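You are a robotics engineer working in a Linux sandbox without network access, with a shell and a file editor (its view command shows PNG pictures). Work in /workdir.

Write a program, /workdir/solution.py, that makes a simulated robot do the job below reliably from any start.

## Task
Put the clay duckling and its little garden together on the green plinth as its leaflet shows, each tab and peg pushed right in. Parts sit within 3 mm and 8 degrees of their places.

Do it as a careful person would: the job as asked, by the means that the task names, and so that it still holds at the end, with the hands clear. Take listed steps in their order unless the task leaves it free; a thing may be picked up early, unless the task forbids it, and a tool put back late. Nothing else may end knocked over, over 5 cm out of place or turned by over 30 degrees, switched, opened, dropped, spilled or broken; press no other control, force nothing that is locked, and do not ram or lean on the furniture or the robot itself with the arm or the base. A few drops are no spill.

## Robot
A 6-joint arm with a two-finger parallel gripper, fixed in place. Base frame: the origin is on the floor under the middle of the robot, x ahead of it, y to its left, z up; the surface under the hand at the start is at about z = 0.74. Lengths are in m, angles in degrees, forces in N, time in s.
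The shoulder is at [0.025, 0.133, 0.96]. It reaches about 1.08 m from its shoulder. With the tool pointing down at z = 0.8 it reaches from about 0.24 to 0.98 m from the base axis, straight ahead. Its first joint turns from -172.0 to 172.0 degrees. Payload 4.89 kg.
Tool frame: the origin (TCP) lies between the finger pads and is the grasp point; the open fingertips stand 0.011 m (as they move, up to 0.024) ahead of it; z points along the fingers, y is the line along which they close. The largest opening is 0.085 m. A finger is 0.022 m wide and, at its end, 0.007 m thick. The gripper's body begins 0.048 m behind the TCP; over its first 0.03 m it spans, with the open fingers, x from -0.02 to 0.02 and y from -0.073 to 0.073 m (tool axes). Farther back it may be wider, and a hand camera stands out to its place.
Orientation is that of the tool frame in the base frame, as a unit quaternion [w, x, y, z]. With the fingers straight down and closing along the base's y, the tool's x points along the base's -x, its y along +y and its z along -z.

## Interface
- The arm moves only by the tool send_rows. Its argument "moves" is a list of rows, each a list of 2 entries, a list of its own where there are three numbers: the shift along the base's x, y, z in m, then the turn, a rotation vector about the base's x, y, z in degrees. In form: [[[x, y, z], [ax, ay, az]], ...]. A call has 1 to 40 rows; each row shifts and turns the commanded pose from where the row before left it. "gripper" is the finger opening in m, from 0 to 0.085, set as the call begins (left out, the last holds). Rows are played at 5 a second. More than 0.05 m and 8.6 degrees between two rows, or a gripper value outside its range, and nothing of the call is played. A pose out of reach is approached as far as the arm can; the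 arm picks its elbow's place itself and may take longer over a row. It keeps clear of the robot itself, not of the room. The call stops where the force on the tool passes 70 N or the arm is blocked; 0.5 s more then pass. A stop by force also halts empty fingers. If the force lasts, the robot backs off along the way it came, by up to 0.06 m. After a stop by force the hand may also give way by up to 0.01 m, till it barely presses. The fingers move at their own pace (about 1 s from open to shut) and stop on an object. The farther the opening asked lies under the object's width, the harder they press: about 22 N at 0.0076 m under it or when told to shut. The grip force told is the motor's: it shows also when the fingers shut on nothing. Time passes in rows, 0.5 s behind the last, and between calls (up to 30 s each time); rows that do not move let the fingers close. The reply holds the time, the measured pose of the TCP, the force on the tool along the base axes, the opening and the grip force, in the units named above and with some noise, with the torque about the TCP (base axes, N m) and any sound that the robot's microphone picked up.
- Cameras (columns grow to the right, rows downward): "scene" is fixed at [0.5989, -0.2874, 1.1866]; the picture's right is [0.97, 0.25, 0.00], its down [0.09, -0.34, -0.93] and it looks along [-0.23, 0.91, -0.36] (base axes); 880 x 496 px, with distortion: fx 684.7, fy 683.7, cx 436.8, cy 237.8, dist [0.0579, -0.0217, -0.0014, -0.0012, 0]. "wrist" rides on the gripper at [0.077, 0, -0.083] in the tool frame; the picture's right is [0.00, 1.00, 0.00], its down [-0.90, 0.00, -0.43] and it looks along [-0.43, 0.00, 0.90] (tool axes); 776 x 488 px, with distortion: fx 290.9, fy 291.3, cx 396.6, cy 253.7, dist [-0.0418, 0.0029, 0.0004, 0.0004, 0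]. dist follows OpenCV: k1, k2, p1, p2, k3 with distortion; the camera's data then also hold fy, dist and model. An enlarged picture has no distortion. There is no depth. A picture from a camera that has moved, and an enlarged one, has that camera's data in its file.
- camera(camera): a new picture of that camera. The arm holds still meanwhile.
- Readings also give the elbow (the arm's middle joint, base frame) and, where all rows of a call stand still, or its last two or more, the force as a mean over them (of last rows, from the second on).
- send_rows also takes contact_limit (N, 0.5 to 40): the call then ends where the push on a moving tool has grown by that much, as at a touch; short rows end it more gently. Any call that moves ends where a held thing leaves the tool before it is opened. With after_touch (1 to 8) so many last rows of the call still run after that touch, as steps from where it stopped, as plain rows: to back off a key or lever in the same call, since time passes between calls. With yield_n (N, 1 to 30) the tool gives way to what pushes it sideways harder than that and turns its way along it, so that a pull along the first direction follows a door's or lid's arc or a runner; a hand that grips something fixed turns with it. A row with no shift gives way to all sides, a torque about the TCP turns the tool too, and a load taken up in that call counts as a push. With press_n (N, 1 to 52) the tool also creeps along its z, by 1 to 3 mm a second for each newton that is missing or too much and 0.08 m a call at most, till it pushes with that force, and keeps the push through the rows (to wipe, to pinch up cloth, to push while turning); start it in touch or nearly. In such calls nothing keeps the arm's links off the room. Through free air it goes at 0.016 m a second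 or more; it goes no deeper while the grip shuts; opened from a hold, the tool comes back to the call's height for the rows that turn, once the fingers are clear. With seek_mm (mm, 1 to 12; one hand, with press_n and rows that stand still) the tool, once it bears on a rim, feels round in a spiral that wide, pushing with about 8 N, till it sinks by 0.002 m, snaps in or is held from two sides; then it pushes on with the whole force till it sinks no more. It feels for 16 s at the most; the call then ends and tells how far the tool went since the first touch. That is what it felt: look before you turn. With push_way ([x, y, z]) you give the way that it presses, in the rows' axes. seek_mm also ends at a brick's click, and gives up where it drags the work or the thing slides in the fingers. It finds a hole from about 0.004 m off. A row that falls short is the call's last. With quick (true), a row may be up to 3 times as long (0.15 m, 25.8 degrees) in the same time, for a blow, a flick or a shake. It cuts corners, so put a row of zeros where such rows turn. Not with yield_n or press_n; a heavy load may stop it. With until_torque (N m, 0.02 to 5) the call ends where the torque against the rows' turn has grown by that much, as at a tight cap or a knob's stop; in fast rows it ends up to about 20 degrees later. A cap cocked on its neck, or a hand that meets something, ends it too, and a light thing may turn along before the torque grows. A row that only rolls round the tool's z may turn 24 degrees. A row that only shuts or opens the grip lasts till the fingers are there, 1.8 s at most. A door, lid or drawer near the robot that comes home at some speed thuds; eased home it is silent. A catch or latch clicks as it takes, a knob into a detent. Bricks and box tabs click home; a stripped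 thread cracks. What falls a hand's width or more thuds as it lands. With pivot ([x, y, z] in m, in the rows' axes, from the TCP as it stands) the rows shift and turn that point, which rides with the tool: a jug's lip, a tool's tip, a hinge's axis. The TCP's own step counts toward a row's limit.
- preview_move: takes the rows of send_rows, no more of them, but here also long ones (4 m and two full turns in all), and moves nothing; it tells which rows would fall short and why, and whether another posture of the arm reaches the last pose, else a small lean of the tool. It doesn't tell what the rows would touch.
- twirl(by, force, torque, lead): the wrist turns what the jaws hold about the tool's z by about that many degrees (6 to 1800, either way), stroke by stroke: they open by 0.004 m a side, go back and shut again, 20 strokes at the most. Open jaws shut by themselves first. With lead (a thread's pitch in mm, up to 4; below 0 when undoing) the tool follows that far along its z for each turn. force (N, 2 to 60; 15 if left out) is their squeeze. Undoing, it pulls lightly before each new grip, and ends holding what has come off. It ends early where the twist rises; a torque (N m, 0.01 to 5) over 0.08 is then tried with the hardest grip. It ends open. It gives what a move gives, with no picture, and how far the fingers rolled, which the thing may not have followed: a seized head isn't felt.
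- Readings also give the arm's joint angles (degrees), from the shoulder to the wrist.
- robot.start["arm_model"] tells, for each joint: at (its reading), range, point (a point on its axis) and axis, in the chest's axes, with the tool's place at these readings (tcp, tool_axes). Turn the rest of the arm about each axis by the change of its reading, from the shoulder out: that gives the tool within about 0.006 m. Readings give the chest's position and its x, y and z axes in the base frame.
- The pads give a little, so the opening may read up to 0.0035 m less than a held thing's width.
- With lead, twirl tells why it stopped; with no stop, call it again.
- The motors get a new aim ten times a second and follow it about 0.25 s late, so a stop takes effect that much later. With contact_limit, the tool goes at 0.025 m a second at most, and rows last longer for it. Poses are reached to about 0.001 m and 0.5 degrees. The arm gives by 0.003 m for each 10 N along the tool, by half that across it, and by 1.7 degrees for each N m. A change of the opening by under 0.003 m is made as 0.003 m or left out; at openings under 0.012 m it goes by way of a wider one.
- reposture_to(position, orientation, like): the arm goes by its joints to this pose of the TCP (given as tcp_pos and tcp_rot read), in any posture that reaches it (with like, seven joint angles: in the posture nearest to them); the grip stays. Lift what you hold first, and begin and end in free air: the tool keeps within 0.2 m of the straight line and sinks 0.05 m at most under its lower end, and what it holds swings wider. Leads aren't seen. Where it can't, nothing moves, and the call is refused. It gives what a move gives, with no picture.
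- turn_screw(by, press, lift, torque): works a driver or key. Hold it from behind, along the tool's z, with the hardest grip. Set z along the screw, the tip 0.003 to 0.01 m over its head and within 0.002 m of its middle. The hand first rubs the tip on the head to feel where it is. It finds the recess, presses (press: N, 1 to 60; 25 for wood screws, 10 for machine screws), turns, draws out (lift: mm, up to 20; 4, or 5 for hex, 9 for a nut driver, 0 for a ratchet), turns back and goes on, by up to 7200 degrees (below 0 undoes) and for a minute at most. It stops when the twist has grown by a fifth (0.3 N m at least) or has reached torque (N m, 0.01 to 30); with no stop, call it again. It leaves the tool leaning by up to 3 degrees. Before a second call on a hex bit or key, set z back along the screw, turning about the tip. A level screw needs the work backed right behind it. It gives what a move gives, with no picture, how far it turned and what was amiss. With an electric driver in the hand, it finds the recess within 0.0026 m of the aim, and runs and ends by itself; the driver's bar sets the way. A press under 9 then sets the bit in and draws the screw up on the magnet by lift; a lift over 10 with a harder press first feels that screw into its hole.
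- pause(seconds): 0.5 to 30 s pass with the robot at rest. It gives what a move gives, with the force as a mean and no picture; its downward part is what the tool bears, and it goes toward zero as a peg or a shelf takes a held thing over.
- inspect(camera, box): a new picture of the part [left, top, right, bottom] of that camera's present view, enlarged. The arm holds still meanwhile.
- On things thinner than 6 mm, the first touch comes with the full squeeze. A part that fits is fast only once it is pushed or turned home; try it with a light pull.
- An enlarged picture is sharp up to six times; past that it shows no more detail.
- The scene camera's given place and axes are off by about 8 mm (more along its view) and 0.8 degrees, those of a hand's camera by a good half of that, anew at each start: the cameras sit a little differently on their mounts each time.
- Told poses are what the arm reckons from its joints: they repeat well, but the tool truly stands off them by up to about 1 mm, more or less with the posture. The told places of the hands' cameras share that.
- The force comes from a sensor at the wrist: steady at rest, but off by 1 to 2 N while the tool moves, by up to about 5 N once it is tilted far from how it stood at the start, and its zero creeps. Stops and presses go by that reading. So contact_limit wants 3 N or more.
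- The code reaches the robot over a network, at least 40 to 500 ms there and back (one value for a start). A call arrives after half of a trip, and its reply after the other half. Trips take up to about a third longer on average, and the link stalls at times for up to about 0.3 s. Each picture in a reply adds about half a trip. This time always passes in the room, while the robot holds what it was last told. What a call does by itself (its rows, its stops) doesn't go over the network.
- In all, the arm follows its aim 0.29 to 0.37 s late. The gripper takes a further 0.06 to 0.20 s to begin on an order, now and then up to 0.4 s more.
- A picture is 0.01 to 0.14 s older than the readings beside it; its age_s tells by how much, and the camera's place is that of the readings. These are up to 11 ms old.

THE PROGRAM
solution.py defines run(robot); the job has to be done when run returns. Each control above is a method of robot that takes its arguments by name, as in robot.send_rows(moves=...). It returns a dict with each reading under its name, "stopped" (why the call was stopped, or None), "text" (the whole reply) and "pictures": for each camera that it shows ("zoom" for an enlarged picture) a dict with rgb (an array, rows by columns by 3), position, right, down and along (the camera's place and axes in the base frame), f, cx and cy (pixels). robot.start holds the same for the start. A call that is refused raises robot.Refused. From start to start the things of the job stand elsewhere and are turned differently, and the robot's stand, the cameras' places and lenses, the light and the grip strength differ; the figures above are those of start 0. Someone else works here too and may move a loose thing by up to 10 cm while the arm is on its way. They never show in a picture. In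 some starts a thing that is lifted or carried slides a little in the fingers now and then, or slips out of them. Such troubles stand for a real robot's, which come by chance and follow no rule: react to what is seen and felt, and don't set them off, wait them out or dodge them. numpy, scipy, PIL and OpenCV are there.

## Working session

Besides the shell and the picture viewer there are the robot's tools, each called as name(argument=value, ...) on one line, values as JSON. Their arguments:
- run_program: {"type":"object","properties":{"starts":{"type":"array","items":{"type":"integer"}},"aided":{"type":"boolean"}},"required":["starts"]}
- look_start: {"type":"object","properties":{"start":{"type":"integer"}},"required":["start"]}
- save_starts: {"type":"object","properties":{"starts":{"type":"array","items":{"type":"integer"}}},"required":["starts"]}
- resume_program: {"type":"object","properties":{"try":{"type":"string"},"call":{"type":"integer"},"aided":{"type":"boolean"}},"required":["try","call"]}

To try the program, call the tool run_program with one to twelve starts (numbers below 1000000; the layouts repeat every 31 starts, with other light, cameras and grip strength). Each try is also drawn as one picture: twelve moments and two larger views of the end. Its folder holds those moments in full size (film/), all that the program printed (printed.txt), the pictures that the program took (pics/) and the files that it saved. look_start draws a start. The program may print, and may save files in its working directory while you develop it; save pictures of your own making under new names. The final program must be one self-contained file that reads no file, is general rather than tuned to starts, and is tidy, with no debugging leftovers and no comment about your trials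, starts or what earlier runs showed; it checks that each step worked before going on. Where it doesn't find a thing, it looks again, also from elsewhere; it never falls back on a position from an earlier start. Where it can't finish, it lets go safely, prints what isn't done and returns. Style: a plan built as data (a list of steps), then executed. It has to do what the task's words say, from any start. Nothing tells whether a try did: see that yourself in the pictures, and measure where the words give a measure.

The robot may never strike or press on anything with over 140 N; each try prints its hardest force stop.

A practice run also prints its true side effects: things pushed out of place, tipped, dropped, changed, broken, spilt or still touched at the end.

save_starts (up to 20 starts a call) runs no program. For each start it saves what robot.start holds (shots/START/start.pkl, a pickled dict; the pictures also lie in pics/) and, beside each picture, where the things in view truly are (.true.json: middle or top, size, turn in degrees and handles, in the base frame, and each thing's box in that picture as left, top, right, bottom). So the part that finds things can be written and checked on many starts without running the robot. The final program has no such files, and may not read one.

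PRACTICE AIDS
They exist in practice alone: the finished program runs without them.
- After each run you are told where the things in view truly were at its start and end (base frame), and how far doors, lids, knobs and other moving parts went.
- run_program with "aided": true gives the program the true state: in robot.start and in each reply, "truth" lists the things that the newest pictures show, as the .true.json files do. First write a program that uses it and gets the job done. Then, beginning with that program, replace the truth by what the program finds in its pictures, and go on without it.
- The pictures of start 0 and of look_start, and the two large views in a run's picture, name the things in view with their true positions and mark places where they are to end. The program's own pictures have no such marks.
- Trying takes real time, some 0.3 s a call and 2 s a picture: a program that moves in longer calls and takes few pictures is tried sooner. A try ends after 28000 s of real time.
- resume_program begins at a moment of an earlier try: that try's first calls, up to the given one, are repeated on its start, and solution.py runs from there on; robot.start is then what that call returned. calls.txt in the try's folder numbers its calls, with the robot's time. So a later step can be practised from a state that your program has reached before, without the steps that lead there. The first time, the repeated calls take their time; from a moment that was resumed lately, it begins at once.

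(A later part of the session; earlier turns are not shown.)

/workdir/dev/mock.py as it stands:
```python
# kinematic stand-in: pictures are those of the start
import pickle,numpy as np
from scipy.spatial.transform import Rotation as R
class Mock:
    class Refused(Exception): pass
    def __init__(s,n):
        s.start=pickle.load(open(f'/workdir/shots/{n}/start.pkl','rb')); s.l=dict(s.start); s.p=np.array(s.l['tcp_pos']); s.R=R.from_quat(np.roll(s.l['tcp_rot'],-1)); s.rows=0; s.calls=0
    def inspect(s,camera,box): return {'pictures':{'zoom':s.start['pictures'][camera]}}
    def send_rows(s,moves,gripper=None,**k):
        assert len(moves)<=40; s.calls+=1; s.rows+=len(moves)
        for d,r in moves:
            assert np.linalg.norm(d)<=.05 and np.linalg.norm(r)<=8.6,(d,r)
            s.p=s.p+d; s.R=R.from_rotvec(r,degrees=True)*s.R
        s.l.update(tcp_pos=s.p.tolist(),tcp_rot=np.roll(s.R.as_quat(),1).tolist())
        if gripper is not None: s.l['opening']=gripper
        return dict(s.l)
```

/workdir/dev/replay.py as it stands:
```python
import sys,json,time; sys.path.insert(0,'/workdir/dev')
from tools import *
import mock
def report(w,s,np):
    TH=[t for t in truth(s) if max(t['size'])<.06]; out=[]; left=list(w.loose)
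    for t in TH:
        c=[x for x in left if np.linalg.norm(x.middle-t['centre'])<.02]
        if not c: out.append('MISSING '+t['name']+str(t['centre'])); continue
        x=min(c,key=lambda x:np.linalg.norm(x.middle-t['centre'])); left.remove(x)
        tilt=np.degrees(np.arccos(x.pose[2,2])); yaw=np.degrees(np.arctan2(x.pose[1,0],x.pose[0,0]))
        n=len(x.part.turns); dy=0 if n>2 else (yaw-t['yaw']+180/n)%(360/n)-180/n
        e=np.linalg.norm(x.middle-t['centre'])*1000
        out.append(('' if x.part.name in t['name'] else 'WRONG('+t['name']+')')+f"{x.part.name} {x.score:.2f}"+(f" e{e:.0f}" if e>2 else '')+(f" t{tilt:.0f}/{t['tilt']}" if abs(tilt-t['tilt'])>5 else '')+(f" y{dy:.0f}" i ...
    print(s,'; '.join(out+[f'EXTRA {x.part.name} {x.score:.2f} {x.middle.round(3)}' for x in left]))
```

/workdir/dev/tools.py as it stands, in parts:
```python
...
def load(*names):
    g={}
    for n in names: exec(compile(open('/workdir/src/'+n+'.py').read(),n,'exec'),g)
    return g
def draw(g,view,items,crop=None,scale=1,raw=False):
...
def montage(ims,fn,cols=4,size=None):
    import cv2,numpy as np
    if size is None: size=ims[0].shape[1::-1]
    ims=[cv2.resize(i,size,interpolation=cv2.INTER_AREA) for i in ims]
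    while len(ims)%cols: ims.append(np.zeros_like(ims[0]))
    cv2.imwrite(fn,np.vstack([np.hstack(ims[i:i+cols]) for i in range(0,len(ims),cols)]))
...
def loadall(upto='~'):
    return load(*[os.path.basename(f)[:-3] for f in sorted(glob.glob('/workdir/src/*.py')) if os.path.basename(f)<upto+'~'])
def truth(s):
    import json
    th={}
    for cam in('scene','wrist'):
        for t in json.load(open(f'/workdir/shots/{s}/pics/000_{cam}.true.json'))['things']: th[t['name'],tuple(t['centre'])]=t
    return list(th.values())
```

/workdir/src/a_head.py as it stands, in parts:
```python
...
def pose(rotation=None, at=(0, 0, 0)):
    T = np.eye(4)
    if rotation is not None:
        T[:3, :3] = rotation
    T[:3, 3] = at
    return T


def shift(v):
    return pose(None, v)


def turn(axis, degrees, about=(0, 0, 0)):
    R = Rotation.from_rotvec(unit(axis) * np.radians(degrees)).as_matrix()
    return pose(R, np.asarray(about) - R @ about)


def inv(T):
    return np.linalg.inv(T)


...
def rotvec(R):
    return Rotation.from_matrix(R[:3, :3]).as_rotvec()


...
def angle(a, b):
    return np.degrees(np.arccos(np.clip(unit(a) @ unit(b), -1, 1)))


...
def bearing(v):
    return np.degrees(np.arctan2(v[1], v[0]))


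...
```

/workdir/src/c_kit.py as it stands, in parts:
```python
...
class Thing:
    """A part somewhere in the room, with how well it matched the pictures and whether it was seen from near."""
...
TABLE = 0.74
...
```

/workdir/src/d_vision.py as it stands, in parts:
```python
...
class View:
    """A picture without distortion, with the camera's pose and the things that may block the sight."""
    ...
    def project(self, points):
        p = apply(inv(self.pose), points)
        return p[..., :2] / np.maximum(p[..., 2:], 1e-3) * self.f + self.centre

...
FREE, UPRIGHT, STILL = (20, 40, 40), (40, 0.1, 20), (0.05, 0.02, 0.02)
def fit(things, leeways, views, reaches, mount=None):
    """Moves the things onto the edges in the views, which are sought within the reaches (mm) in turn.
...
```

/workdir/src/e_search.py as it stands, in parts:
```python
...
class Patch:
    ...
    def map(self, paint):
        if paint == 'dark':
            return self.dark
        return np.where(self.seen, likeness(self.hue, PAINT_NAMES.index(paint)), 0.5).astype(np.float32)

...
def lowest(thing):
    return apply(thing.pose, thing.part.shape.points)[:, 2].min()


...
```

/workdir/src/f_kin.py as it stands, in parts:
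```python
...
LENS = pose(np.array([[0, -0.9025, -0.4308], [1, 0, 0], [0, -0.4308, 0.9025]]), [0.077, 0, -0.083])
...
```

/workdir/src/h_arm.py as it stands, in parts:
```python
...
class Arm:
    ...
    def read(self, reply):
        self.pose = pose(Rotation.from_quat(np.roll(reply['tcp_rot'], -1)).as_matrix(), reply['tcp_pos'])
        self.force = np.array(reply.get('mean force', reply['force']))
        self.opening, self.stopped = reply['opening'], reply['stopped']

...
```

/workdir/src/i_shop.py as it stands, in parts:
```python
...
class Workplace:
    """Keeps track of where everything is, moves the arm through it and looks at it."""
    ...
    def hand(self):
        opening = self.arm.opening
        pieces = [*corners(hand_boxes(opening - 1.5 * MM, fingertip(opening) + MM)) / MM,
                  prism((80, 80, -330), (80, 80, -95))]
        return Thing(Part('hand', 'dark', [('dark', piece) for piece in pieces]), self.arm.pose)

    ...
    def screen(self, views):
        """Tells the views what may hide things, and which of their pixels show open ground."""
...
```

run_program(starts=[0,3,9,12], aided=true)

```text
start 0: the program ran to its end; ended at 278 s after 152 calls; force stops 0; side effects: none; picture: runs/010_start0/film.png
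truly, at the start (base frame, m): green plinth middle [0.46, 0.582, 0.802], turned -44.0 degrees; duckling foot middle [0.161, 0.567, 0.748], turned 44.0 degrees; duckling foot middle [0.363, 0.532, 0.748], turned -175.0 degrees; clay toadstool middle [0.495, 0.694, 0.762], turned -17.0 degrees; clay tulip middle [0.455, 0.853, 0.747], turned -157.0 degrees; egg ornament middle [0.435, 0.768, 0.76], turned -144.0 degrees; duckling body middle [0.363, 0.427, 0.763], turned -88.0 degrees; duckling wing middle [0.218, 0.555, 0.746], turned -28.0 degrees; duckling wing middle [0.376, 0.829, 0.746], turned 129.0 degrees; duckling tail middle [0.295, 0.747, 0.746], turned 77.0 degrees; bow collar middle [0.687, 0.46, 0.745], turned 59.0 degrees; duckling head middle [0.529, 0.471, 0.758], turned 77.0 degrees; duckling beak middle [0.587, 0.537, 0.745], turned 45.0 degrees; duckling hat middle [0.591, 0.345, 0.751], turned -173.0 degrees; hat bobble middle [0.569, 0.629, 0.752], turned -154.0 degrees; carousel bunny middle [0.623, 0.237, 0.786], turned -45.0 degrees
truly, at the end (base frame, m): green plinth middle [0.46, 0.582, 0.802], turned -44.0 degrees; duckling foot middle [0.161, 0.567, 0.748], turned 44.0 degrees; duckling foot middle [0.363, 0.532, 0.748], turned -175.0 degrees; clay toadstool middle [0.495, 0.694, 0.762], turned -17.0 degrees; clay tulip middle [0.455, 0.853, 0.747], turned -157.0 degrees; egg ornament middle [0.435, 0.768, 0.76], turned -144.0 degrees; duckling body middle [0.363, 0.427, 0.763], turned -88.0 degrees; duckling wing middle [0.218, 0.555, 0.746], turned -28.0 degrees; duckling wing middle [0.376, 0.829, 0.746], turned 129.0 degrees; duckling tail middle [0.295, 0.747, 0.746], turned 77.0 degrees; bow collar middle [0.687, 0.46,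 0.745], turned 59.0 degrees; duckling head middle [0.529, 0.471, 0.758], turned 77.0 degrees; duckling beak middle [0.587, 0.537, 0.745], turned 45.0 degrees; duckling hat middle [0.591, 0.345, 0.751], turned -173.0 degrees; hat bobble middle [0.569, 0.629, 0.752], turned -154.0 degrees; drilled drying block middle [0.355, 0.765, 0.75], turned -45.0 degrees

start 3: the program ran to its end; ended at 251 s after 152 calls; force stops 0; side effects: none; picture: runs/010_start3/film.png
truly, at the start (base frame, m): green plinth middle [0.45, 0.634, 0.802], turned -45.0 degrees; duckling foot middle [0.116, 0.72, 0.748], turned -148.0 degrees; duckling foot middle [0.207, 0.865, 0.748], turned 82.0 degrees; clay toadstool middle [0.168, 0.596, 0.762], turned 68.0 degrees; clay tulip middle [0.413, 0.738, 0.747], turned -98.0 degrees; egg ornament middle [0.547, 0.567, 0.76], turned 53.0 degrees; duckling body middle [0.572, 0.488, 0.763], turned 44.0 degrees; duckling wing middle [0.366, 0.48, 0.747], turned -114.0 degrees; duckling wing middle [0.23, 0.517, 0.746], turned -152.0 degrees; duckling tail middle [0.286, 0.598, 0.746], turned 89.0 degrees; bow collar middle [0.283, 0.436, 0.745], turned -73.0 degrees; duckling head middle [0.492, 0.461, 0.758], turned -168.0 degrees; duckling beak middle [0.361, 0.698, 0.745], turned 142.0 degrees; duckling hat middle [0.504, 0.73, 0.751], turned -10.0 degrees; hat bobble middle [0.314, 0.965, 0.752], turned -26.0 degrees; carousel bunny middle [0.623, 0.308, 0.786], turned -45.0 degrees
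truly, at the end (base frame, m): green plinth middle [0.45, 0.634, 0.802], turned -45.0 degrees; duckling foot middle [0.116, 0.72, 0.748], turned -148.0 degrees; duckling foot middle [0.207, 0.865, 0.748], turned 82.0 degrees; clay toadstool middle [0.168, 0.596, 0.762], turned 68.0 degrees; clay tulip middle [0.413, 0.738, 0.747], turned -98.0 degrees; egg ornament middle [0.547, 0.567, 0.76], turned 53.0 degrees; duckling body middle [0.572, 0.488, 0.763], turned 44.0 degrees; duckling wing middle [0.366, 0.48, 0.747], turned -114.0 degrees; duckling wing middle [0.23, 0.517, 0.746], turned -152.0 degrees; duckling tail middle [0.286, 0.598, 0.746], turned 89.0 degrees; bow collar middle [0.283, 0.436, 0.745], turned -73.0 degrees; duckling head middle [0.492, 0.461, 0.758], turned -168.0 degrees; duckling beak middle [0.361, 0.698, 0.745], turned 142.0 degrees; duckling hat middle [0.504, 0.73, 0.751], turned -10.0 degrees; hat bobble middle [0.314, 0.965, 0.752], turned -26.0 degrees; slotted drying block middle [0.263, 0.744, 0.75], turned -45.0 degrees

start 9: the program ran to its end; ended at 239 s after 143 calls; force stops 0; side effects: none; picture: runs/010_start9/film.png
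truly, at the start (base frame, m): green plinth middle [0.454, 0.565, 0.802], turned -44.0 degrees; duckling foot middle [0.26, 0.763, 0.748], turned -51.0 degrees; duckling foot middle [0.514, 0.672, 0.748], turned -117.0 degrees; clay toadstool middle [0.222, 0.804, 0.762], turned 83.0 degrees; clay tulip middle [0.469, 0.727, 0.747], turned -101.0 degrees; egg ornament middle [0.436, 0.67, 0.751], turned -116.0 degrees; duckling body middle [0.527, 0.359, 0.763], turned 167.0 degrees; duckling wing middle [0.5, 0.709, 0.746], turned -41.0 degrees; duckling wing middle [0.386, 0.48, 0.747], turned -174.0 degrees; duckling tail middle [0.309, 0.364, 0.746], turned -80.0 degrees; bow collar middle [0.589, 0.536, 0.745], turned 134.0 degrees; duckling head middle [0.621, 0.442, 0.758], turned -128.0 degrees; duckling beak middle [0.235, 0.696, 0.745], turned -146.0 degrees; duckling hat middle [0.559, 0.62, 0.751], turned 117.0 degrees; hat bobble middle [0.385, 0.865, 0.752], turned -150.0 degrees; carousel bunny middle [0.623, 0.237, 0.786], turned -45.0 degrees
truly, at the end (base frame, m): green plinth middle [0.454, 0.565, 0.802], turned -44.0 degrees; duckling foot middle [0.26, 0.763, 0.748], turned -51.0 degrees; duckling foot middle [0.514, 0.672, 0.748], turned -117.0 degrees; clay toadstool middle [0.222, 0.804, 0.762], turned 83.0 degrees; clay tulip middle [0.469, 0.727, 0.747], turned -101.0 degrees; egg ornament middle [0.436, 0.67, 0.751], turned -116.0 degrees; duckling body middle [0.527, 0.359, 0.763], turned 167.0 degrees; duckling wing middle [0.5, 0.709, 0.746], turned -41.0 degrees; duckling wing middle [0.386, 0.48, 0.747], turned -174.0 degrees; duckling tail middle [0.309, 0.364, 0.746], turned -80.0 degrees; bow collar middle [0.589, 0.536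, 0.745], turned 134.0 degrees; duckling head middle [0.621, 0.442, 0.758], turned -128.0 degrees; duckling beak middle [0.235, 0.696, 0.745], turned -146.0 degrees; duckling hat middle [0.559, 0.62, 0.751], turned 117.0 degrees; hat bobble middle [0.385, 0.865, 0.752], turned -150.0 degrees; drilled drying block middle [0.355, 0.765, 0.75], turned -45.0 degrees

start 12: the program ran to its end; ended at 235 s after 143 calls; force stops 0; side effects: none; picture: runs/010_start12/film.png
truly, at the start (base frame, m): green plinth middle [0.472, 0.559, 0.802], turned 117.0 degrees; duckling foot middle [0.29, 0.908, 0.748], turned 156.0 degrees; duckling foot middle [0.283, 0.5, 0.748], turned 108.0 degrees; clay toadstool middle [0.559, 0.758, 0.762], turned 88.0 degrees; clay tulip middle [0.143, 0.732, 0.747], turned -109.0 degrees; egg ornament middle [0.513, 0.706, 0.76], turned 39.0 degrees; duckling body middle [0.728, 0.461, 0.763], turned -120.0 degrees; duckling wing middle [0.331, 0.867, 0.747], turned 63.0 degrees; duckling wing middle [0.565, 0.654, 0.746], turned -61.0 degrees; duckling tail middle [0.238, 0.842, 0.746], turned 9.0 degrees; bow collar middle [0.602, 0.398, 0.745], turned 119.0 degrees; duckling head middle [0.63, 0.695, 0.758], turned -34.0 degrees; duckling beak middle [0.651, 0.601, 0.745], turned -84.0 degrees; duckling hat middle [0.457, 0.369, 0.751], turned 58.0 degrees; hat bobble middle [0.397, 0.933, 0.752], turned -110.0 degrees; slotted drying block middle [0.334, 0.744, 0.75], turned -45.0 degrees
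truly, at the end (base frame, m): green plinth middle [0.472, 0.559, 0.802], turned 117.0 degrees; duckling foot middle [0.29, 0.908, 0.748], turned 156.0 degrees; duckling foot middle [0.283, 0.5, 0.748], turned 108.0 degrees; clay toadstool middle [0.559, 0.758, 0.762], turned 88.0 degrees; clay tulip middle [0.143, 0.732, 0.747], turned -109.0 degrees; egg ornament middle [0.513, 0.706, 0.76], turned 39.0 degrees; duckling body middle [0.728, 0.461, 0.763], turned -120.0 degrees; duckling wing middle [0.331, 0.867, 0.747], turned 63.0 degrees; duckling wing middle [0.565, 0.654, 0.746], turned -61.0 degrees; duckling tail middle [0.238, 0.842, 0.746], turned 9.0 degrees; bow collar middle [0.602, 0.398, 0.745], turned 119.0 degrees; duckling head middle [0.63, 0.695, 0.758], turned -34.0 degrees; duckling beak middle [0.651, 0.601, 0.745], turned -84.0 degrees; duckling hat middle [0.457, 0.369, 0.751], turned 58.0 degrees; hat bobble middle [0.397, 0.933, 0.752], turned -110.0 degrees; slotted drying block middle [0.334, 0.744, 0.75], turned -45.0 degrees
```

```bash
cd /workdir; for s in 0 3 9 12; do head -3 runs/010_start$s/log.txt; grep -i -A8 "setback\|Trace" runs/010_start$s/log.txt; done
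cat >> dev/tools.py <<'E'
def records(d):
    with open(d if d.endswith('pkl') else f'/workdir/runs/{d}/rec.pkl','rb') as f:
        while True:
            try: yield pickle.load(f)
            except EOFError: return
def restore(g,w,st):
    P={p.name:p for p in g['LOOSE_PARTS']+g['BLOCKS']+[g['PLINTH'],g['MAT'],g['LEAFLET']]}
    def mk(d):
        if d is None: return None
        t=g['Thing'](P[d[0]],d[1]); t.score=d[2]; return t
    for k in('mat','leaflet','plinth','held'): setattr(w,k,mk(st[k]))
    for k in('blocks','built','loose'): setattr(w,k,[mk(d) for d in st[k]])
    w.mounts,w.gains,w.arm.pose,w.arm.opening=st['mounts'],st['gains'],st['tool'],st['opening']; w.arm.aim=w.arm.pose
E
cat > /tmp/b.py <<'E'
import sys; sys.path.insert(0,'/workdir/dev')
from replay import *
g=loadall('i'); globals().update(g); np.set_printoptions(precision=2,suppress=True,linewidth=200)
for s in (0,3,9,12):
    w=Workplace(mock.Mock(s))
    for r in records(f'010_start{s}'):
        if r[0]=='state': restore(g,w,r[2]); break
    report(w,s,np)
    print('  plinth z',(w.plinth.pose[2,3]-TABLE)*1000,'mat z',(w.mat.pose[2,3]-TABLE)*1000,[round((t.pose[2,3]-TABLE)*1000,2) for t in w.blocks],'lowest',np.array([(lowest(t)-TABLE)*1000 for t in w.loose]))
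E
python3 /tmp/b.py
```

```text
wrist [ 0.36 -3.15  1.24] [ 0.11 -0.39 -0.18]
scene [ 1.74  0.35 -7.49] [-0.68 -0.1  -0.09]
[('tulip', 0.44), ('body', 0.72), ('head', 0.7), ('wing', 0.65), ('wing', 0.53), ('tail', 0.78), ('hat', 0.58), ('toadstool', 0.67), ('collar', 0.66), ('egg', 0.82), ('beak', 0.77), ('foot', 0.52), ('foot', 0.65), ('bobble', 0.88), ('plinth', 0.79)] 61.7
wrist [ 1.54  0.85 -7.8 ] [-0.17 -0.08 -0.18]
scene [-4.72 -3.86 -3.11] [-0.11  0.54  0.04]
[('tulip', 0.48), ('body', 0.56), ('head', 0.7), ('wing', 0.47), ('wing', 0.51), ('tail', 0.66), ('hat', 0.63), ('toadstool', 0.59), ('collar', 0.73), ('egg', 0.93), ('beak', 0.73), ('foot', 0.71), ('foot', 0.4), ('bobble', 0.45), ('plinth', 0.78)] 64.2
wrist [-1.93  0.56  1.39] [0.01 0.1  0.01]
scene [-5.53 -5.14 -6.15] [-0.32 -0.08 -0.3 ]
[('tulip', 0.51), ('body', 0.46), ('head', 0.51), ('wing', 0.7), ('wing', 0.5), ('tail', 0.48), ('hat', 0.57), ('toadstool', 0.37), ('collar', 0.63), ('egg', 0.68), ('beak', 0.66), ('foot', 0.57), ('foot', 0.63), ('plinth', 0.78)] 58.0
wrist [-2.69 -2.59 -5.13] [-0.07  0.15  0.07]
scene [ -1.66  -3.38 -10.5 ] [-0.17  0.72  0.66]
[('tulip', 0.38), ('body', 0.4), ('head', 0.55), ('wing', 0.67), ('wing', 0.66), ('tail', 0.75), ('toadstool', 0.46), ('collar', 0.72), ('egg', 0.8), ('beak', 0.8), ('foot', 0.44), ('foot', 0.49), ('bobble', 0.75), ('plinth', 0.8)] 55.1
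0 foot 0.52; foot 0.65 e2; toadstool 0.67; tulip 0.44; egg 0.82; body 0.72 t180/0 y-180; wing 0.53; wing 0.65; tail 0.78; collar 0.66 t173/0 y179; head 0.70; beak 0.77; hat 0.58; bobble 0.88
  plinth z -0.09272579865204911 mat z -0.1283374254831271 [np.float64(-0.54), np.float64(-0.12)] lowest [ 1.34 -0.25 -0.34 -0.88 -1.86 -0.83 -0.19  0.32 -0.21  0.06 -0.09 -1.4  -0.28 -0.49]
3 foot 0.40 e3 t58/47 y-133; foot 0.71; toadstool 0.59; tulip 0.48 e3; egg 0.93; body 0.56 t180/0 y180; wing 0.51; wing 0.47 y-5; tail 0.66; collar 0.73; head 0.70; beak 0.73; hat 0.63; bobble 0.45 e5 t83/0
  plinth z 0.4168397957364789 mat z 0.45732912037499407 [np.float64(0.26), np.float64(0.64)] lowest [ 1.08  0.52  0.11 -0.12 -0.56 -0.75  0.62 -0.07 -0.6   0.8  -0.11  0.61 -1.35  6.  ]
9 foot 0.63 e4; foot 0.57 e3; toadstool 0.37 e4; tulip 0.51 e5; egg 0.68 e3; body 0.46 e4 t176/0 y178; wing 0.50 e4; wing 0.70 e4; tail 0.48 e4 t85/76; collar 0.63 e3 t175/0 y180; head 0.51 e4; beak 0.66 e3; hat 0.57 e4; MISSING hat bobble[0.385, 0.865, 0.752]
  plinth z 0.8311914458197789 mat z -0.39834417387119014 [np.float64(0.71), np.float64(0.42)] lowest [-0.3  -0.06  1.87  1.46 -0.33  1.56  0.47  0.17 -0.16  0.43  0.32  0.11 -0.45]
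12 foot 0.49; foot 0.44 e9 t132/44 y165; toadstool 0.46; tulip 0.38 e3; egg 0.80; body 0.40 t179/0 y-177; wing 0.66 e2; wing 0.67; tail 0.75 e2 y-5; collar 0.72 e3 t172/0 y180; head 0.55; beak 0.80; MISSING duckling hat[0.457, 0.369, 0.751]; bobble 0.75 e4 t38/0
  plinth z 0.7191291583626969 mat z 0.39563854704749435 [np.float64(1.17), np.float64(1.61)] lowest [-1.07  1.14 -0.01  0.14  0.79  0.87  0.65  0.02  1.5   0.84  0.09  0.65  4.08]
```

```bash
cd /workdir && cat > /tmp/b.py <<'E'
import sys; sys.path.insert(0,'/workdir/dev')
from replay import *
g=loadall('i'); globals().update(g); np.set_printoptions(precision=2,suppress=True,linewidth=200)
for s in (9,0):
    w=Workplace(mock.Mock(s)); pics=[]
    for r in records(f'010_start{s}'):
        if r[0]=='send_rows': w.arm.read(r[2])
        if r[0]=='inspect': pics.append((r[1]['camera'],r[2]['pictures']['zoom'],w.hand()))
        if r[0]=='state': restore(g,w,r[2]); break
    TH=truth(s)
    for t in w.loose+[w.plinth]:
        c=min(TH,key=lambda x:np.linalg.norm(t.middle-x['centre'])); print(t.part.name,(t.middle-c['centre'])*1000,end='; ')
    print()
    V=[]
    for cam,p,h in pics:
        v=View(p,w.mounts[cam],w.gains[cam]); v.hand=h; w.screen([v]); V.append(v); print(cam,v.pose[:3,2],round(bearing(v.pose[:3,0])),round(v.f))
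    if s==9: montage([draw(g,v,[w.plinth,w.mat,*w.blocks]) for v in V[-6:]],'/tmp/o.png',2)
E
python3 /tmp/b.py
```

```text
tulip [-4.66 -1.59  0.61]; body [-2.34 -2.54  0.74]; head [-2.8  -1.61  2.2 ]; wing [-2.39 -2.65  2.35]; wing [-2.95 -2.07  0.07]; tail [-1.75 -2.34  2.7 ]; hat [-3.23 -2.08  1.37]; toadstool [-2.22 -3.01  0.71]; collar [-2.78 -1.52  1.46]; egg [-1.91 -2.28  1.23]; beak [-2.38 -2.1   0.52]; foot [-1.84 -2.03  0.2 ]; foot [-2.78 -2.47 -0.38]; plinth [-2.75 -2.17  0.33]; 
scene [ 0.05  0.98 -0.18] -3 690
wrist [ 0.43 -0.   -0.9 ] 90 260
wrist [ 0.18 -0.04 -0.98] 72 260
wrist [ 0.16 -0.07 -0.98] 72 260
wrist [ 0.14 -0.11 -0.98] 48 260
wrist [ 0.13 -0.11 -0.99] 48 260
wrist [ 0.13 -0.11 -0.99] 48 260
wrist [ 0.19  0.01 -0.98] 96 260
wrist [ 0.19  0.   -0.98] 96 260
wrist [ 0.55 -0.07 -0.83] 93 704
wrist [-0.4  -0.18 -0.9 ] 0 703
wrist [ 0.03  0.72 -0.7 ] -174 702
wrist [-0.1  -0.63 -0.77] -66 703
scene [ 0.05  0.98 -0.18] -3 690
scene [ 0.05  0.98 -0.18] -3 2384
tulip [0.28 0.56 1.85]; body [ 1.19 -0.62 -0.19]; head [ 0.8  -0.86 -0.22]; wing [ 1.47 -0.65 -0.39]; wing [ 0.78 -1.17 -0.79]; tail [ 0.4  -0.35 -0.16]; hat [ 1.19 -0.93  0.42]; toadstool [ 0.79 -0.78  0.85]; collar [ 0.56 -0.55  1.83]; egg [1.08 0.3  0.09]; beak [ 0.99 -0.21  0.1 ]; foot [ 0.76  0.03 -1.58]; foot [ 1.41 -1.24 -0.76]; bobble [ 0.33 -0.18 -0.44]; plinth [ 0.61 -0.39 -0.59]; 
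scene [-0.23  0.9  -0.37] 15 690
wrist [ 0.43 -0.01 -0.9 ] 90 260
wrist [ 0.18  0.03 -0.98] 96 260
wrist [ 0.16 -0.   -0.99] 96 260
wrist [ 0.12 -0.1  -0.99] 48 260
wrist [ 0.11 -0.11 -0.99] 48 260
wrist [ 0.13 -0.1  -0.99] 48 260
wrist [ 0.19  0.   -0.98] 96 260
wrist [ 0.19 -0.   -0.98] 96 260
wrist [ 0.55 -0.07 -0.83] 93 703
wrist [-0.4  -0.18 -0.9 ] 0 703
wrist [ 0.04  0.72 -0.69] -174 702
wrist [-0.11 -0.62 -0.78] -66 704
scene [-0.23  0.9  -0.37] 15 690
scene [-0.23  0.9  -0.37] 15 2386
```

View /tmp/o.png

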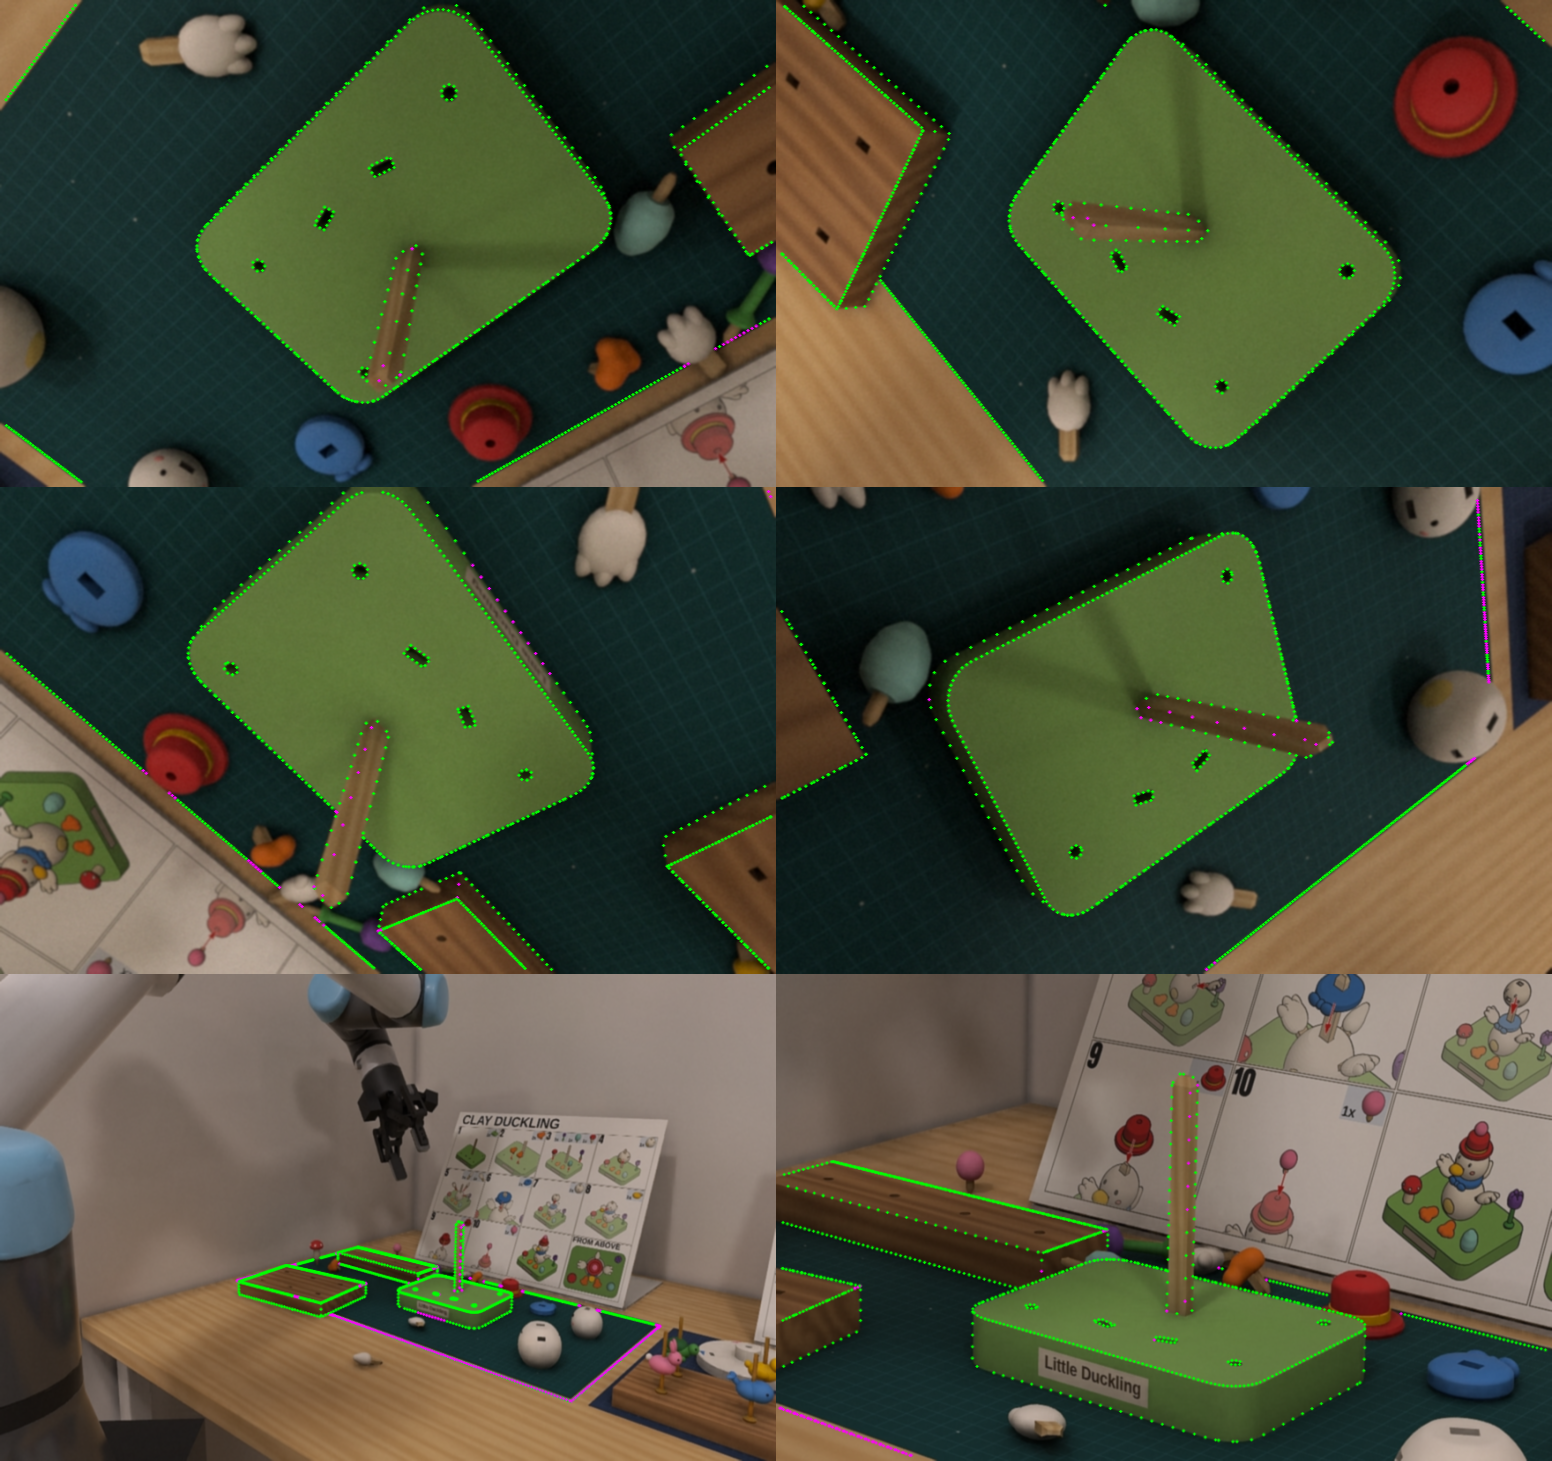

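```bash
cd /workdir && cat > /tmp/b.py <<'E'
import sys; sys.path.insert(0,'/workdir/dev')
from replay import *
g=loadall('i'); globals().update(g); np.set_printoptions(precision=2,suppress=True,linewidth=200)
for s in (9,0,3,12):
    w=Workplace(mock.Mock(s)); pics=[]
    for r in records(f'010_start{s}'):
        if r[0]=='send_rows': w.arm.read(r[2]); last=r
        if r[0]=='inspect': pics.append((r[1]['camera'],r[2]['pictures']['zoom'],w.hand(),w.arm.pose))
        if r[0]=='state': restore(g,w,r[2]); break
    V=[]
    for cam,p,h,T in pics[3:13]:
        v=View(p,w.mounts[cam],w.gains[cam]); v.hand=h; w.screen([v]); V.append(v); v.T=T
    print(s,'told-vs-tool',[np.linalg.norm((v.told-v.T@LENS)[:3,3]*1000).round(1).item() for v in V])
    fx=[w.plinth,w.mat,*w.blocks]
    for k in range(3):
        for v in V: v.pose=v.told@v.mount
        fit(fx,[(10,.1,2)]*4,V,(7,5,3,2,1.5,1,.8),mount=(6,.6,.6))
        print(V[0].mount[:3,3]*1000,np.degrees(rotvec(V[0].mount)),w.plinth.middle*1000,[round(float(t.score),2) for t in fx])
    print(np.array([(v.pose-v.told@v.mount)[:3,3]*1000 for v in V]).T)
E
python3 /tmp/b.py
```

```text
9 told-vs-tool [1.0, 0.8, 0.8, 0.9, 1.0, 1.0, 0.8, 1.0, 0.8, 1.2]
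[-1.94  0.54  1.39] [0.   0.1  0.01] [451.25 562.91 802.34] [0.72, 0.62, 0.65, 0.66]
[-1.92  0.52  1.37] [0.   0.1  0.01] [451.26 562.97 802.35] [0.73, 0.62, 0.65, 0.66]
[-1.9   0.5   1.36] [-0.    0.1   0.01] [451.27 563.01 802.35] [0.73, 0.62, 0.65, 0.66]
[[ 0.01  0.06  0.1  -0.01  0.01  0.15 -0.25 -0.05 -0.   -0.03]
 [ 0.    0.09  0.03 -0.09  0.07  0.12 -0.24  0.14 -0.01 -0.12]
 [-0.02  0.07 -0.02 -0.05 -0.05  0.11 -0.09  0.02  0.19 -0.16]]
0 told-vs-tool [0.5, 1.0, 0.9, 1.0, 0.9, 1.1, 0.8, 0.8, 0.8, 0.8]
[ 0.35 -3.25  1.27] [ 0.09 -0.39 -0.18] [460.58 581.61 801.38] [0.85, 0.9, 0.81, 0.86]
[ 0.34 -3.29  1.27] [ 0.09 -0.38 -0.18] [460.56 581.6  801.38] [0.85, 0.9, 0.81, 0.86]
[ 0.33 -3.31  1.28] [ 0.08 -0.38 -0.18] [460.55 581.6  801.38] [0.85, 0.9, 0.81, 0.86]
[[ 0.2  -0.01  0.02  0.18  0.02 -0.06 -0.34 -0.05  0.2  -0.16]
 [ 0.14  0.12 -0.03 -0.3  -0.01  0.22 -0.19  0.21  0.03 -0.19]
 [ 0.15  0.11  0.15  0.04 -0.28  0.04 -0.27  0.11 -0.07  0.03]]
3 told-vs-tool [1.0, 0.7, 0.9, 1.0, 0.7, 1.2, 0.8, 1.0, 0.9, 0.8]
[ 1.52  0.87 -7.86] [-0.18 -0.07 -0.18] [451.09 634.3  801.98] [0.86, 0.92, 0.83, 0.85]
[ 1.51  0.87 -7.86] [-0.18 -0.07 -0.18] [451.08 634.29 801.98] [0.86, 0.92, 0.83, 0.85]
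[ 1.51  0.87 -7.86] [-0.18 -0.07 -0.18] [451.08 634.29 801.98] [0.86, 0.92, 0.83, 0.85]
[[ 0.01  0.03  0.23  0.21  0.09 -0.06 -0.09 -0.18 -0.26  0.01]
 [-0.05 -0.02  0.03  0.   -0.08 -0.21  0.04  0.2  -0.11  0.18]
 [ 0.09  0.15  0.02  0.01 -0.03 -0.23 -0.06  0.13  0.01 -0.09]]
12 told-vs-tool [1.1, 1.2, 1.1, 1.1, 0.9, 0.9, 0.9, 0.9, 1.2, 1.1]
[-2.72 -2.61 -5.17] [-0.07  0.15  0.07] [472.96 559.55 802.24] [0.72, 0.81, 0.7, 0.65]
[-2.72 -2.6  -5.17] [-0.07  0.15  0.07] [472.95 559.53 802.24] [0.72, 0.81, 0.7, 0.66]
[-2.72 -2.6  -5.17] [-0.07  0.15  0.07] [472.94 559.51 802.24] [0.73, 0.81, 0.71, 0.66]
[[-0.05  0.22  0.14  0.13  0.06 -0.25 -0.15 -0.2   0.12 -0.02]
 [-0.09 -0.07  0.22 -0.25 -0.26 -0.22  0.23  0.27  0.11  0.07]
 [-0.02  0.05  0.08  0.12 -0.02 -0.12  0.   -0.08  0.   -0.03]]
```

```bash
cd /workdir && cat > /tmp/b.py <<'E'
import sys; sys.path.insert(0,'/workdir/dev')
from replay import *
g=loadall('i'); globals().update(g); np.set_printoptions(precision=2,suppress=True,linewidth=200)
for s in (9,12):
    w=Workplace(mock.Mock(s)); pics=[]
    for r in records(f'010_start{s}'):
        if r[0]=='send_rows': w.arm.read(r[2]); last=r
        if r[0]=='inspect': pics.append((r[1]['camera'],r[2]['pictures']['zoom'],w.hand(),w.arm.pose,last[2]['joint angles'] if pics[1:] else 0))
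        if r[0]=='state': restore(g,w,r[2]); break
    V=[]; ims=[]
    for cam,p,h,T,q in pics[3:13]:
        v=View(p,w.mounts[cam],w.gains[cam],slack=1e-6); v.hand=h; w.screen([v]); V.append(v); v.T=T
        fx=[Thing(t.part,t.pose) for t in [w.plinth,w.mat,*w.blocks]]
        p0=v.project(w.plinth.middle); 
        fit(fx,[STILL]*4,[v],(7,5,3,2,1.5,1,.8,.8),mount=(20,3,3)); d=inv(w.mounts[cam])@v.mount
        print(d[:3,3]*1000,np.degrees(rotvec(d)),np.array([t.score for t in fx]),v.project(w.plinth.middle)-p0,p.get('age_s'),p['f'],p['cx'],p['cy'],q)
        ims.append(draw(g,v,fx))
    if s==9: montage(ims[-4:],'/tmp/o.png',2)
E
python3 /tmp/b.py
```

```text
[ 0.36  1.43 -3.11] [ 0.04 -0.34 -0.02] [0.59 0.85 0.   0.72] [-0.26 -0.16] 0.044 260.2 398.7 254.5 [13.5, 14.4, 0.0, 92.8, 93.4, 82.6, 30.7]
[ 1.    0.27 -0.07] [ 0.03 -0.09 -0.06] [0.66 0.72 0.   0.  ] [-0.27  0.08] 0.032 260.2 398.7 254.5 [20.4, 42.2, 0.0, 52.3, 88.0, 76.3, 61.3]
[ 0.98 -0.1   0.3 ] [-0.01 -0.12 -0.06] [0.67 0.87 0.7  0.61] [-0.3  -0.07] 0.021 260.2 398.7 254.5 [37.1, 39.0, 0.0, 59.1, 95.3, 74.1, 78.6]
[0.28 0.98 0.31] [ 0.13 -0.06  0.01] [0.47 0.83 0.75 0.61] [-0.09  0.15] 0.045 260.2 398.7 254.5 [54.0, 49.6, 0.0, 41.6, 93.2, 74.0, 96.2]
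[-0.38  0.06  0.27] [-0.    0.08 -0.  ] [0.69 0.71 0.57 0.7 ] [-0.14  0.14] 0.045 260.2 398.7 254.5 [61.5, 25.9, 0.0, 77.9, 95.0, 78.3, 55.1]
[ 0.36 -0.38 -0.27] [-0.07 -0.03  0.01] [0.66 0.6  0.56 0.7 ] [-0.21 -0.13] 0.023 260.2 398.7 254.5 [40.7, 15.4, 0.0, 91.6, 94.3, 82.6, 34.0]
[-0.31  1.61 -0.01] [ 0.35  0.02 -0.08] [0.76 0.82 0.   0.72] [0.74 0.18] 0.017 703.5 387.3 373.6 [50.8, 29.0, 0.0, 78.6, 108.0, 100.2, 47.2]
[-0.78  0.35  0.01] [0.09 0.11 0.05] [0.83 0.78 0.76 0.14] [0.56 0.25] 0.016 702.8 388.4 372.7 [27.6, 34.4, 0.0, 73.1, 93.0, 65.4, 117.8]
[ 0.79  0.2  -1.22] [-0.01 -0.15 -0.02] [0.85 0.16 0.73 0.8 ] [-0.13 -0.19] 0.017 702.4 388.6 375.5 [35.0, 12.3, 0.0, 111.0, 140.6, 76.8, -60.5]
[2.94 0.41 0.61] [ 0.09 -0.53  0.  ] [0.88 0.85 0.   0.86] [-0.98 -0.3 ] 0.018 703.0 390.1 372.3 [62.6, 50.7, 0.0, 47.5, 78.8, 119.9, -137.7]
[-1.78 -1.85  0.14] [-0.22  0.18  0.19] [0.78 0.76 0.   0.  ] [ 0.13 -0.22] 0.049 260.2 398.7 254.5 [13.1, 16.7, 0.0, 93.0, 106.0, 75.5, 78.7]
[-0.27  0.88 -0.83] [0.08 0.13 0.02] [0.71 0.89 0.71 0.62] [-0.07 -0.27] 0.044 260.2 398.7 254.5 [22.8, 43.8, 0.0, 53.9, 104.9, 75.6, 113.6]
[ 0.1  -0.41 -0.49] [-0.04  0.04 -0.01] [0.65 0.87 0.8  0.61] [-0.12  0.08] 0.048 260.2 398.7 254.5 [37.9, 49.4, 0.0, 43.0, 96.0, 74.3, 104.4]
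[0.17 0.96 0.06] [ 0.07 -0.01 -0.06] [0.52 0.61 0.79 0.65] [-0.27 -0.11] 0.057 260.2 398.7 254.5 [55.7, 57.4, 0.0, 30.3, 100.1, 80.4, 146.8]
[-0.19  1.55  0.05] [ 0.13 -0.   -0.1 ] [0.75 0.82 0.64 0.71] [-0.05 -0.22] 0.038 260.2 398.7 254.5 [56.6, 27.2, 0.0, 79.4, 108.2, 74.9, 98.8]
[-0.55  0.3   0.25] [0.03 0.02 0.01] [0.62 0.89 0.59 0.69] [ 0.42 -0.17] 0.043 260.2 398.7 254.5 [36.3, 12.7, 0.0, 99.8, 115.4, 76.1, 102.6]
[-0.06  0.1   0.66] [ 0.09 -0.04  0.03] [0.83 0.91 0.76 0.  ] [0.48 0.56] 0.05 704.9 387.7 373.2 [21.4, 30.8, 0.0, 83.3, 101.7, 58.4, 109.1]
[0.13 0.05 0.7 ] [0.11 0.04 0.  ] [0.88 0.54 0.88 0.61] [-0.71  1.03] 0.04 704.5 387.9 374.4 [34.3, 10.8, 0.0, 119.8, 156.0, 77.8, 45.6]
[-0.38  0.14 -0.27] [ 0.05  0.05 -0.04] [0.87 0.75 0.65 0.  ] [0.41 0.39] 0.054 703.5 388.5 374.1 [62.7, 62.3, 0.0, 29.1, 64.3, 123.8, -105.1]
[-0.1   0.37 -0.03] [ 0.05  0.03 -0.03] [0.88 0.91 0.71 0.  ] [-0.06 -0.37] 0.045 704.7 388.9 375.4 [64.9, 40.3, 0.0, 71.8, 102.8, 127.6, -5.1]
```

```bash
cd /workdir && cat > dev/near.py <<'E'
# close views of runs/010: groups of views per part, with poses fitted from the true orientation
import sys; sys.path.insert(0,'/workdir/dev')
from replay import *
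g=loadall('i'); globals().update(g); np.set_printoptions(precision=2,suppress=True,linewidth=200)
def groups(s,names=None,run='010'):
    w=Workplace(mock.Mock(s)); cur=[]; TH=[t for t in truth(s) if max(t['size'])<.06]
    for r in records(f'{run}_start{s}'):
        if r[0]=='inspect': pic=r[2]['pictures']['zoom']
        if r[0]=='state' and r[1]!='survey':
            tag,name=r[1].split(); mid,st=r[2]
            if cur and not np.allclose(cur[0][0],mid): cur=[]
            if names and name not in names: continue
            restore(g,w,st); v=View(pic,w.mounts['wrist'],w.gains['wrist']); v.hand=w.hand(); cur.append((mid,tag,v))
            if len(cur)==6:
                me=min(w.loose,key=lambda t:np.linalg.norm(t.middle-mid)); w.loose.remove(me)
                V=[c[2] for c in cur]; w.screen(V); cur=[]
                yield w,me,min(TH,key=lambda t:np.linalg.norm(mid-t['centre'])),V[::2],V[1::2]
def from_truth(part,t):
    out=[]
    for sg in (1,-1):
        for ph in ([0] if t['tilt']<3 else [0,25,-25,50,-50,75,-75] if part.name=='foot' else range(0,180,15) if part.round else [0,20,-20]):
            R=turn(X,sg*t['tilt'])@turn(Z,ph); R=turn(Z,t['yaw']-bearing(R[:3,0]))@R
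            out.append(Thing(part,shift(t['centre'])@R@shift(-part.shape.middle)))
    return out[:1] if t['tilt']<3 else out
if __name__=='__main__':
  P={}
  for s in map(int,sys.argv[1:]):
    E=[]
    for w,me,t,N,Zm in groups(s):
        c=from_truth(me.part,t)
        for x in c: fit([x],[FREE],N,(5,3,2,1.5,1))
        x=max(c,key=lambda x:x.score); fit([x],[FREE],Zm,(1.5,1,.7,.6)); P[s,tuple(t['centre'])]=x.pose
        e=(x.middle-t['centre'])*1000; E.append(e)
        print(s,x.part.name,round(x.score,2),e,round(angle(x.pose[:3,2],Z)),t['tilt'],'low',round((lowest(x)-TABLE)*1000,1),'up',x.pose[2,:3])
    print('mean',np.mean(E,0),np.std(E,0))
    pickle.dump(P,open(f'/tmp/poses{s}.pkl','wb'))
E
(python3 dev/near.py 9 0 > /tmp/o1 2>&1 & python3 dev/near.py 3 12 > /tmp/o2 2>&1; wait); cat /tmp/o1 /tmp/o2
```

```text
9 tail 0.65 [-1.74 -1.25  0.77] 76 76 low 0.1 up [0.01 0.97 0.25]
9 wing 0.73 [-2.51 -1.38  0.76] 102 102 low -0.2 up [ 0.08  0.98 -0.2 ]
9 body 0.59 [-2.03 -0.93  0.73] 0 0 low 0.7 up [ 0.01 -0.    1.  ]
9 head 0.61 [-2.03 -0.58  0.06] 1 0 low -0.1 up [0.01 0.   1.  ]
9 collar 0.82 [-2.68 -0.74  0.34] 1 0 low 0.1 up [-0.02  0.01  1.  ]
9 hat 0.81 [-2.87 -0.8   0.8 ] 0 0 low 0.2 up [-0.  0.  1.]
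9 foot 0.55 [-1.7  -1.26  0.25] 45 44 low 0.7 up [0.   0.71 0.71]
9 wing 0.71 [-3.06 -0.85 -0.15] 83 83 low -0.7 up [0.28 0.95 0.12]
9 tulip 0.46 [-3.65 -1.13  1.47] 86 86 low 0.9 up [-0.18  0.98  0.07]
9 egg 0.81 [-1.88 -1.47  0.42] 104 104 low -0.3 up [ 0.55 -0.8  -0.24]
9 toadstool 0.63 [-2.11 -2.3   0.87] 2 1 low 0.3 up [-0.02 -0.03  1.  ]
9 foot 0.53 [-2.51 -1.69  0.32] 45 44 low 0.7 up [0.   0.71 0.71]
9 beak 0.79 [-2.4  -1.7   0.49] 78 77 low 0.2 up [0.08 0.97 0.22]
mean [-2.4  -1.24  0.55] [0.55 0.46 0.4 ]
0 foot 0.51 [0.32 0.07 0.33] 49 47 low 0.4 up [-0.23  0.72  0.65]
0 wing 0.67 [ 0.44 -0.93  0.21] 83 83 low -0.5 up [0.3  0.95 0.12]
0 foot 0.59 [ 0.85 -1.07  0.07] 45 44 low 0.5 up [0.   0.71 0.71]
0 body 0.56 [ 0.95 -0.34  0.44] 1 0 low 0.2 up [-0.01  0.02  1.  ]
0 hat 0.85 [ 0.61 -0.23  0.99] 0 0 low 0.4 up [-0.  0.  1.]
0 head 0.64 [ 0.29 -1.27  0.03] 1 0 low -0.3 up [-0.02 -0.01  1.  ]
0 collar 0.85 [0.39 0.03 0.42] 1 0 low 0.5 up [-0.01 -0.01  1.  ]
0 beak 0.85 [0.55 0.01 0.1 ] 77 77 low -0.2 up [0.04 0.97 0.22]
0 bobble 0.96 [ 0.05  0.35 -0.01] 2 0 low -0.0 up [-0.01 -0.03  1.  ]
0 toadstool 0.75 [ 0.35 -0.65  1.3 ] 1 1 low 0.8 up [-0.01 -0.02  1.  ]
0 tulip 0.43 [0.05 1.   1.72] 85 86 low 1.3 up [-0.98  0.18  0.08]
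0 egg 0.88 [ 1.02 -0.2   0.86] 0 0 low 0.8 up [-0. -0.  1.]
0 wing 0.76 [ 1.59 -0.92  0.71] 83 83 low 0.1 up [0.29 0.95 0.12]
0 tail 0.85 [ 0.77 -0.94  1.08] 76 76 low 0.4 up [-0.04  0.97  0.25]
mean [ 0.59 -0.37  0.59] [0.4  0.61 0.52]
3 toadstool 0.71 [0.44 0.23 1.08] 2 1 low 0.5 up [-0.01 -0.03  1.  ]
3 tail 0.79 [ 0.59 -0.24  0.8 ] 76 76 low 0.1 up [-0.04  0.97  0.25]
3 wing 0.69 [ 1.14 -0.59  0.33] 83 83 low -0.3 up [0.3  0.95 0.12]
3 collar 0.88 [ 0.5  -0.75  0.5 ] 0 0 low 0.5 up [0. 0. 1.]
3 wing 0.65 [ 0.39 -0.38  0.97] 101 102 low -0.0 up [ 0.1   0.98 -0.2 ]
3 head 0.64 [0.81 0.65 0.6 ] 1 0 low 0.3 up [-0.02 -0.01  1.  ]
3 body 0.59 [0.74 0.14 0.8 ] 1 0 low 0.6 up [0.   0.01 1.  ]
3 egg 0.89 [ 0.82 -0.08  0.77] 0 0 low 0.8 up [-0.  0.  1.]
3 hat 0.84 [ 0.81 -0.68  1.29] 0 0 low 0.7 up [0. 0. 1.]
3 tulip 0.48 [ 0.3  -0.54  1.78] 86 86 low 1.3 up [0.61 0.78 0.08]
3 bobble 0.93 [1.28 0.23 0.4 ] 1 0 low 0.4 up [-0.01  0.01  1.  ]
3 foot 0.61 [ 0.17 -0.36  0.1 ] 45 44 low 0.5 up [-0.01  0.71  0.7 ]
3 beak 0.8 [ 0.44 -0.02  0.69] 77 77 low 0.4 up [0.08 0.97 0.22]
3 foot 0.46 [ 1.1  -0.47  0.73] 49 47 low 1.0 up [-0.22  0.72  0.65]
mean [ 0.68 -0.21  0.77] [0.32 0.39 0.41]
12 foot 0.55 [ 0.29  0.04 -0.28] 45 44 low 0.1 up [-0.    0.71  0.71]
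12 collar 0.86 [ 1.04 -0.76  0.66] 0 0 low 0.7 up [ 0. -0.  1.]
12 body 0.56 [ 1.16 -0.07  1.29] 1 0 low 1.2 up [-0.01 -0.01  1.  ]
12 beak 0.81 [ 1.28 -0.66  0.73] 78 77 low 0.4 up [0.03 0.98 0.21]
12 wing 0.7 [1.47 0.09 0.37] 83 83 low -0.2 up [0.26 0.96 0.11]
12 head 0.61 [ 0.91 -0.24  1.08] 2 0 low 0.7 up [-0.03 -0.    1.  ]
12 toadstool 0.71 [ 1.21 -0.64  1.64] 2 1 low 1.1 up [-0.01 -0.02  1.  ]
12 egg 0.9 [ 1.07 -0.08  0.98] 0 0 low 1.0 up [-0.  0.  1.]
12 bobble 0.92 [1.61 0.12 0.8 ] 1 0 low 0.8 up [-0.02 -0.01  1.  ]
12 wing 0.67 [1.39 0.28 1.34] 103 103 low 0.3 up [-0.07 -0.97 -0.22]
12 foot 0.51 [ 0.68 -0.25  0.65] 49 47 low 0.8 up [-0.24  0.72  0.66]
12 tail 0.85 [1.3  0.32 1.43] 76 76 low 0.7 up [-0.01  0.97  0.24]
12 tulip 0.44 [-0.59  0.68  1.23] 84 86 low 0.6 up [-0.8   0.59  0.11]
mean [ 0.99 -0.09  0.92] [0.56 0.4  0.49]
```

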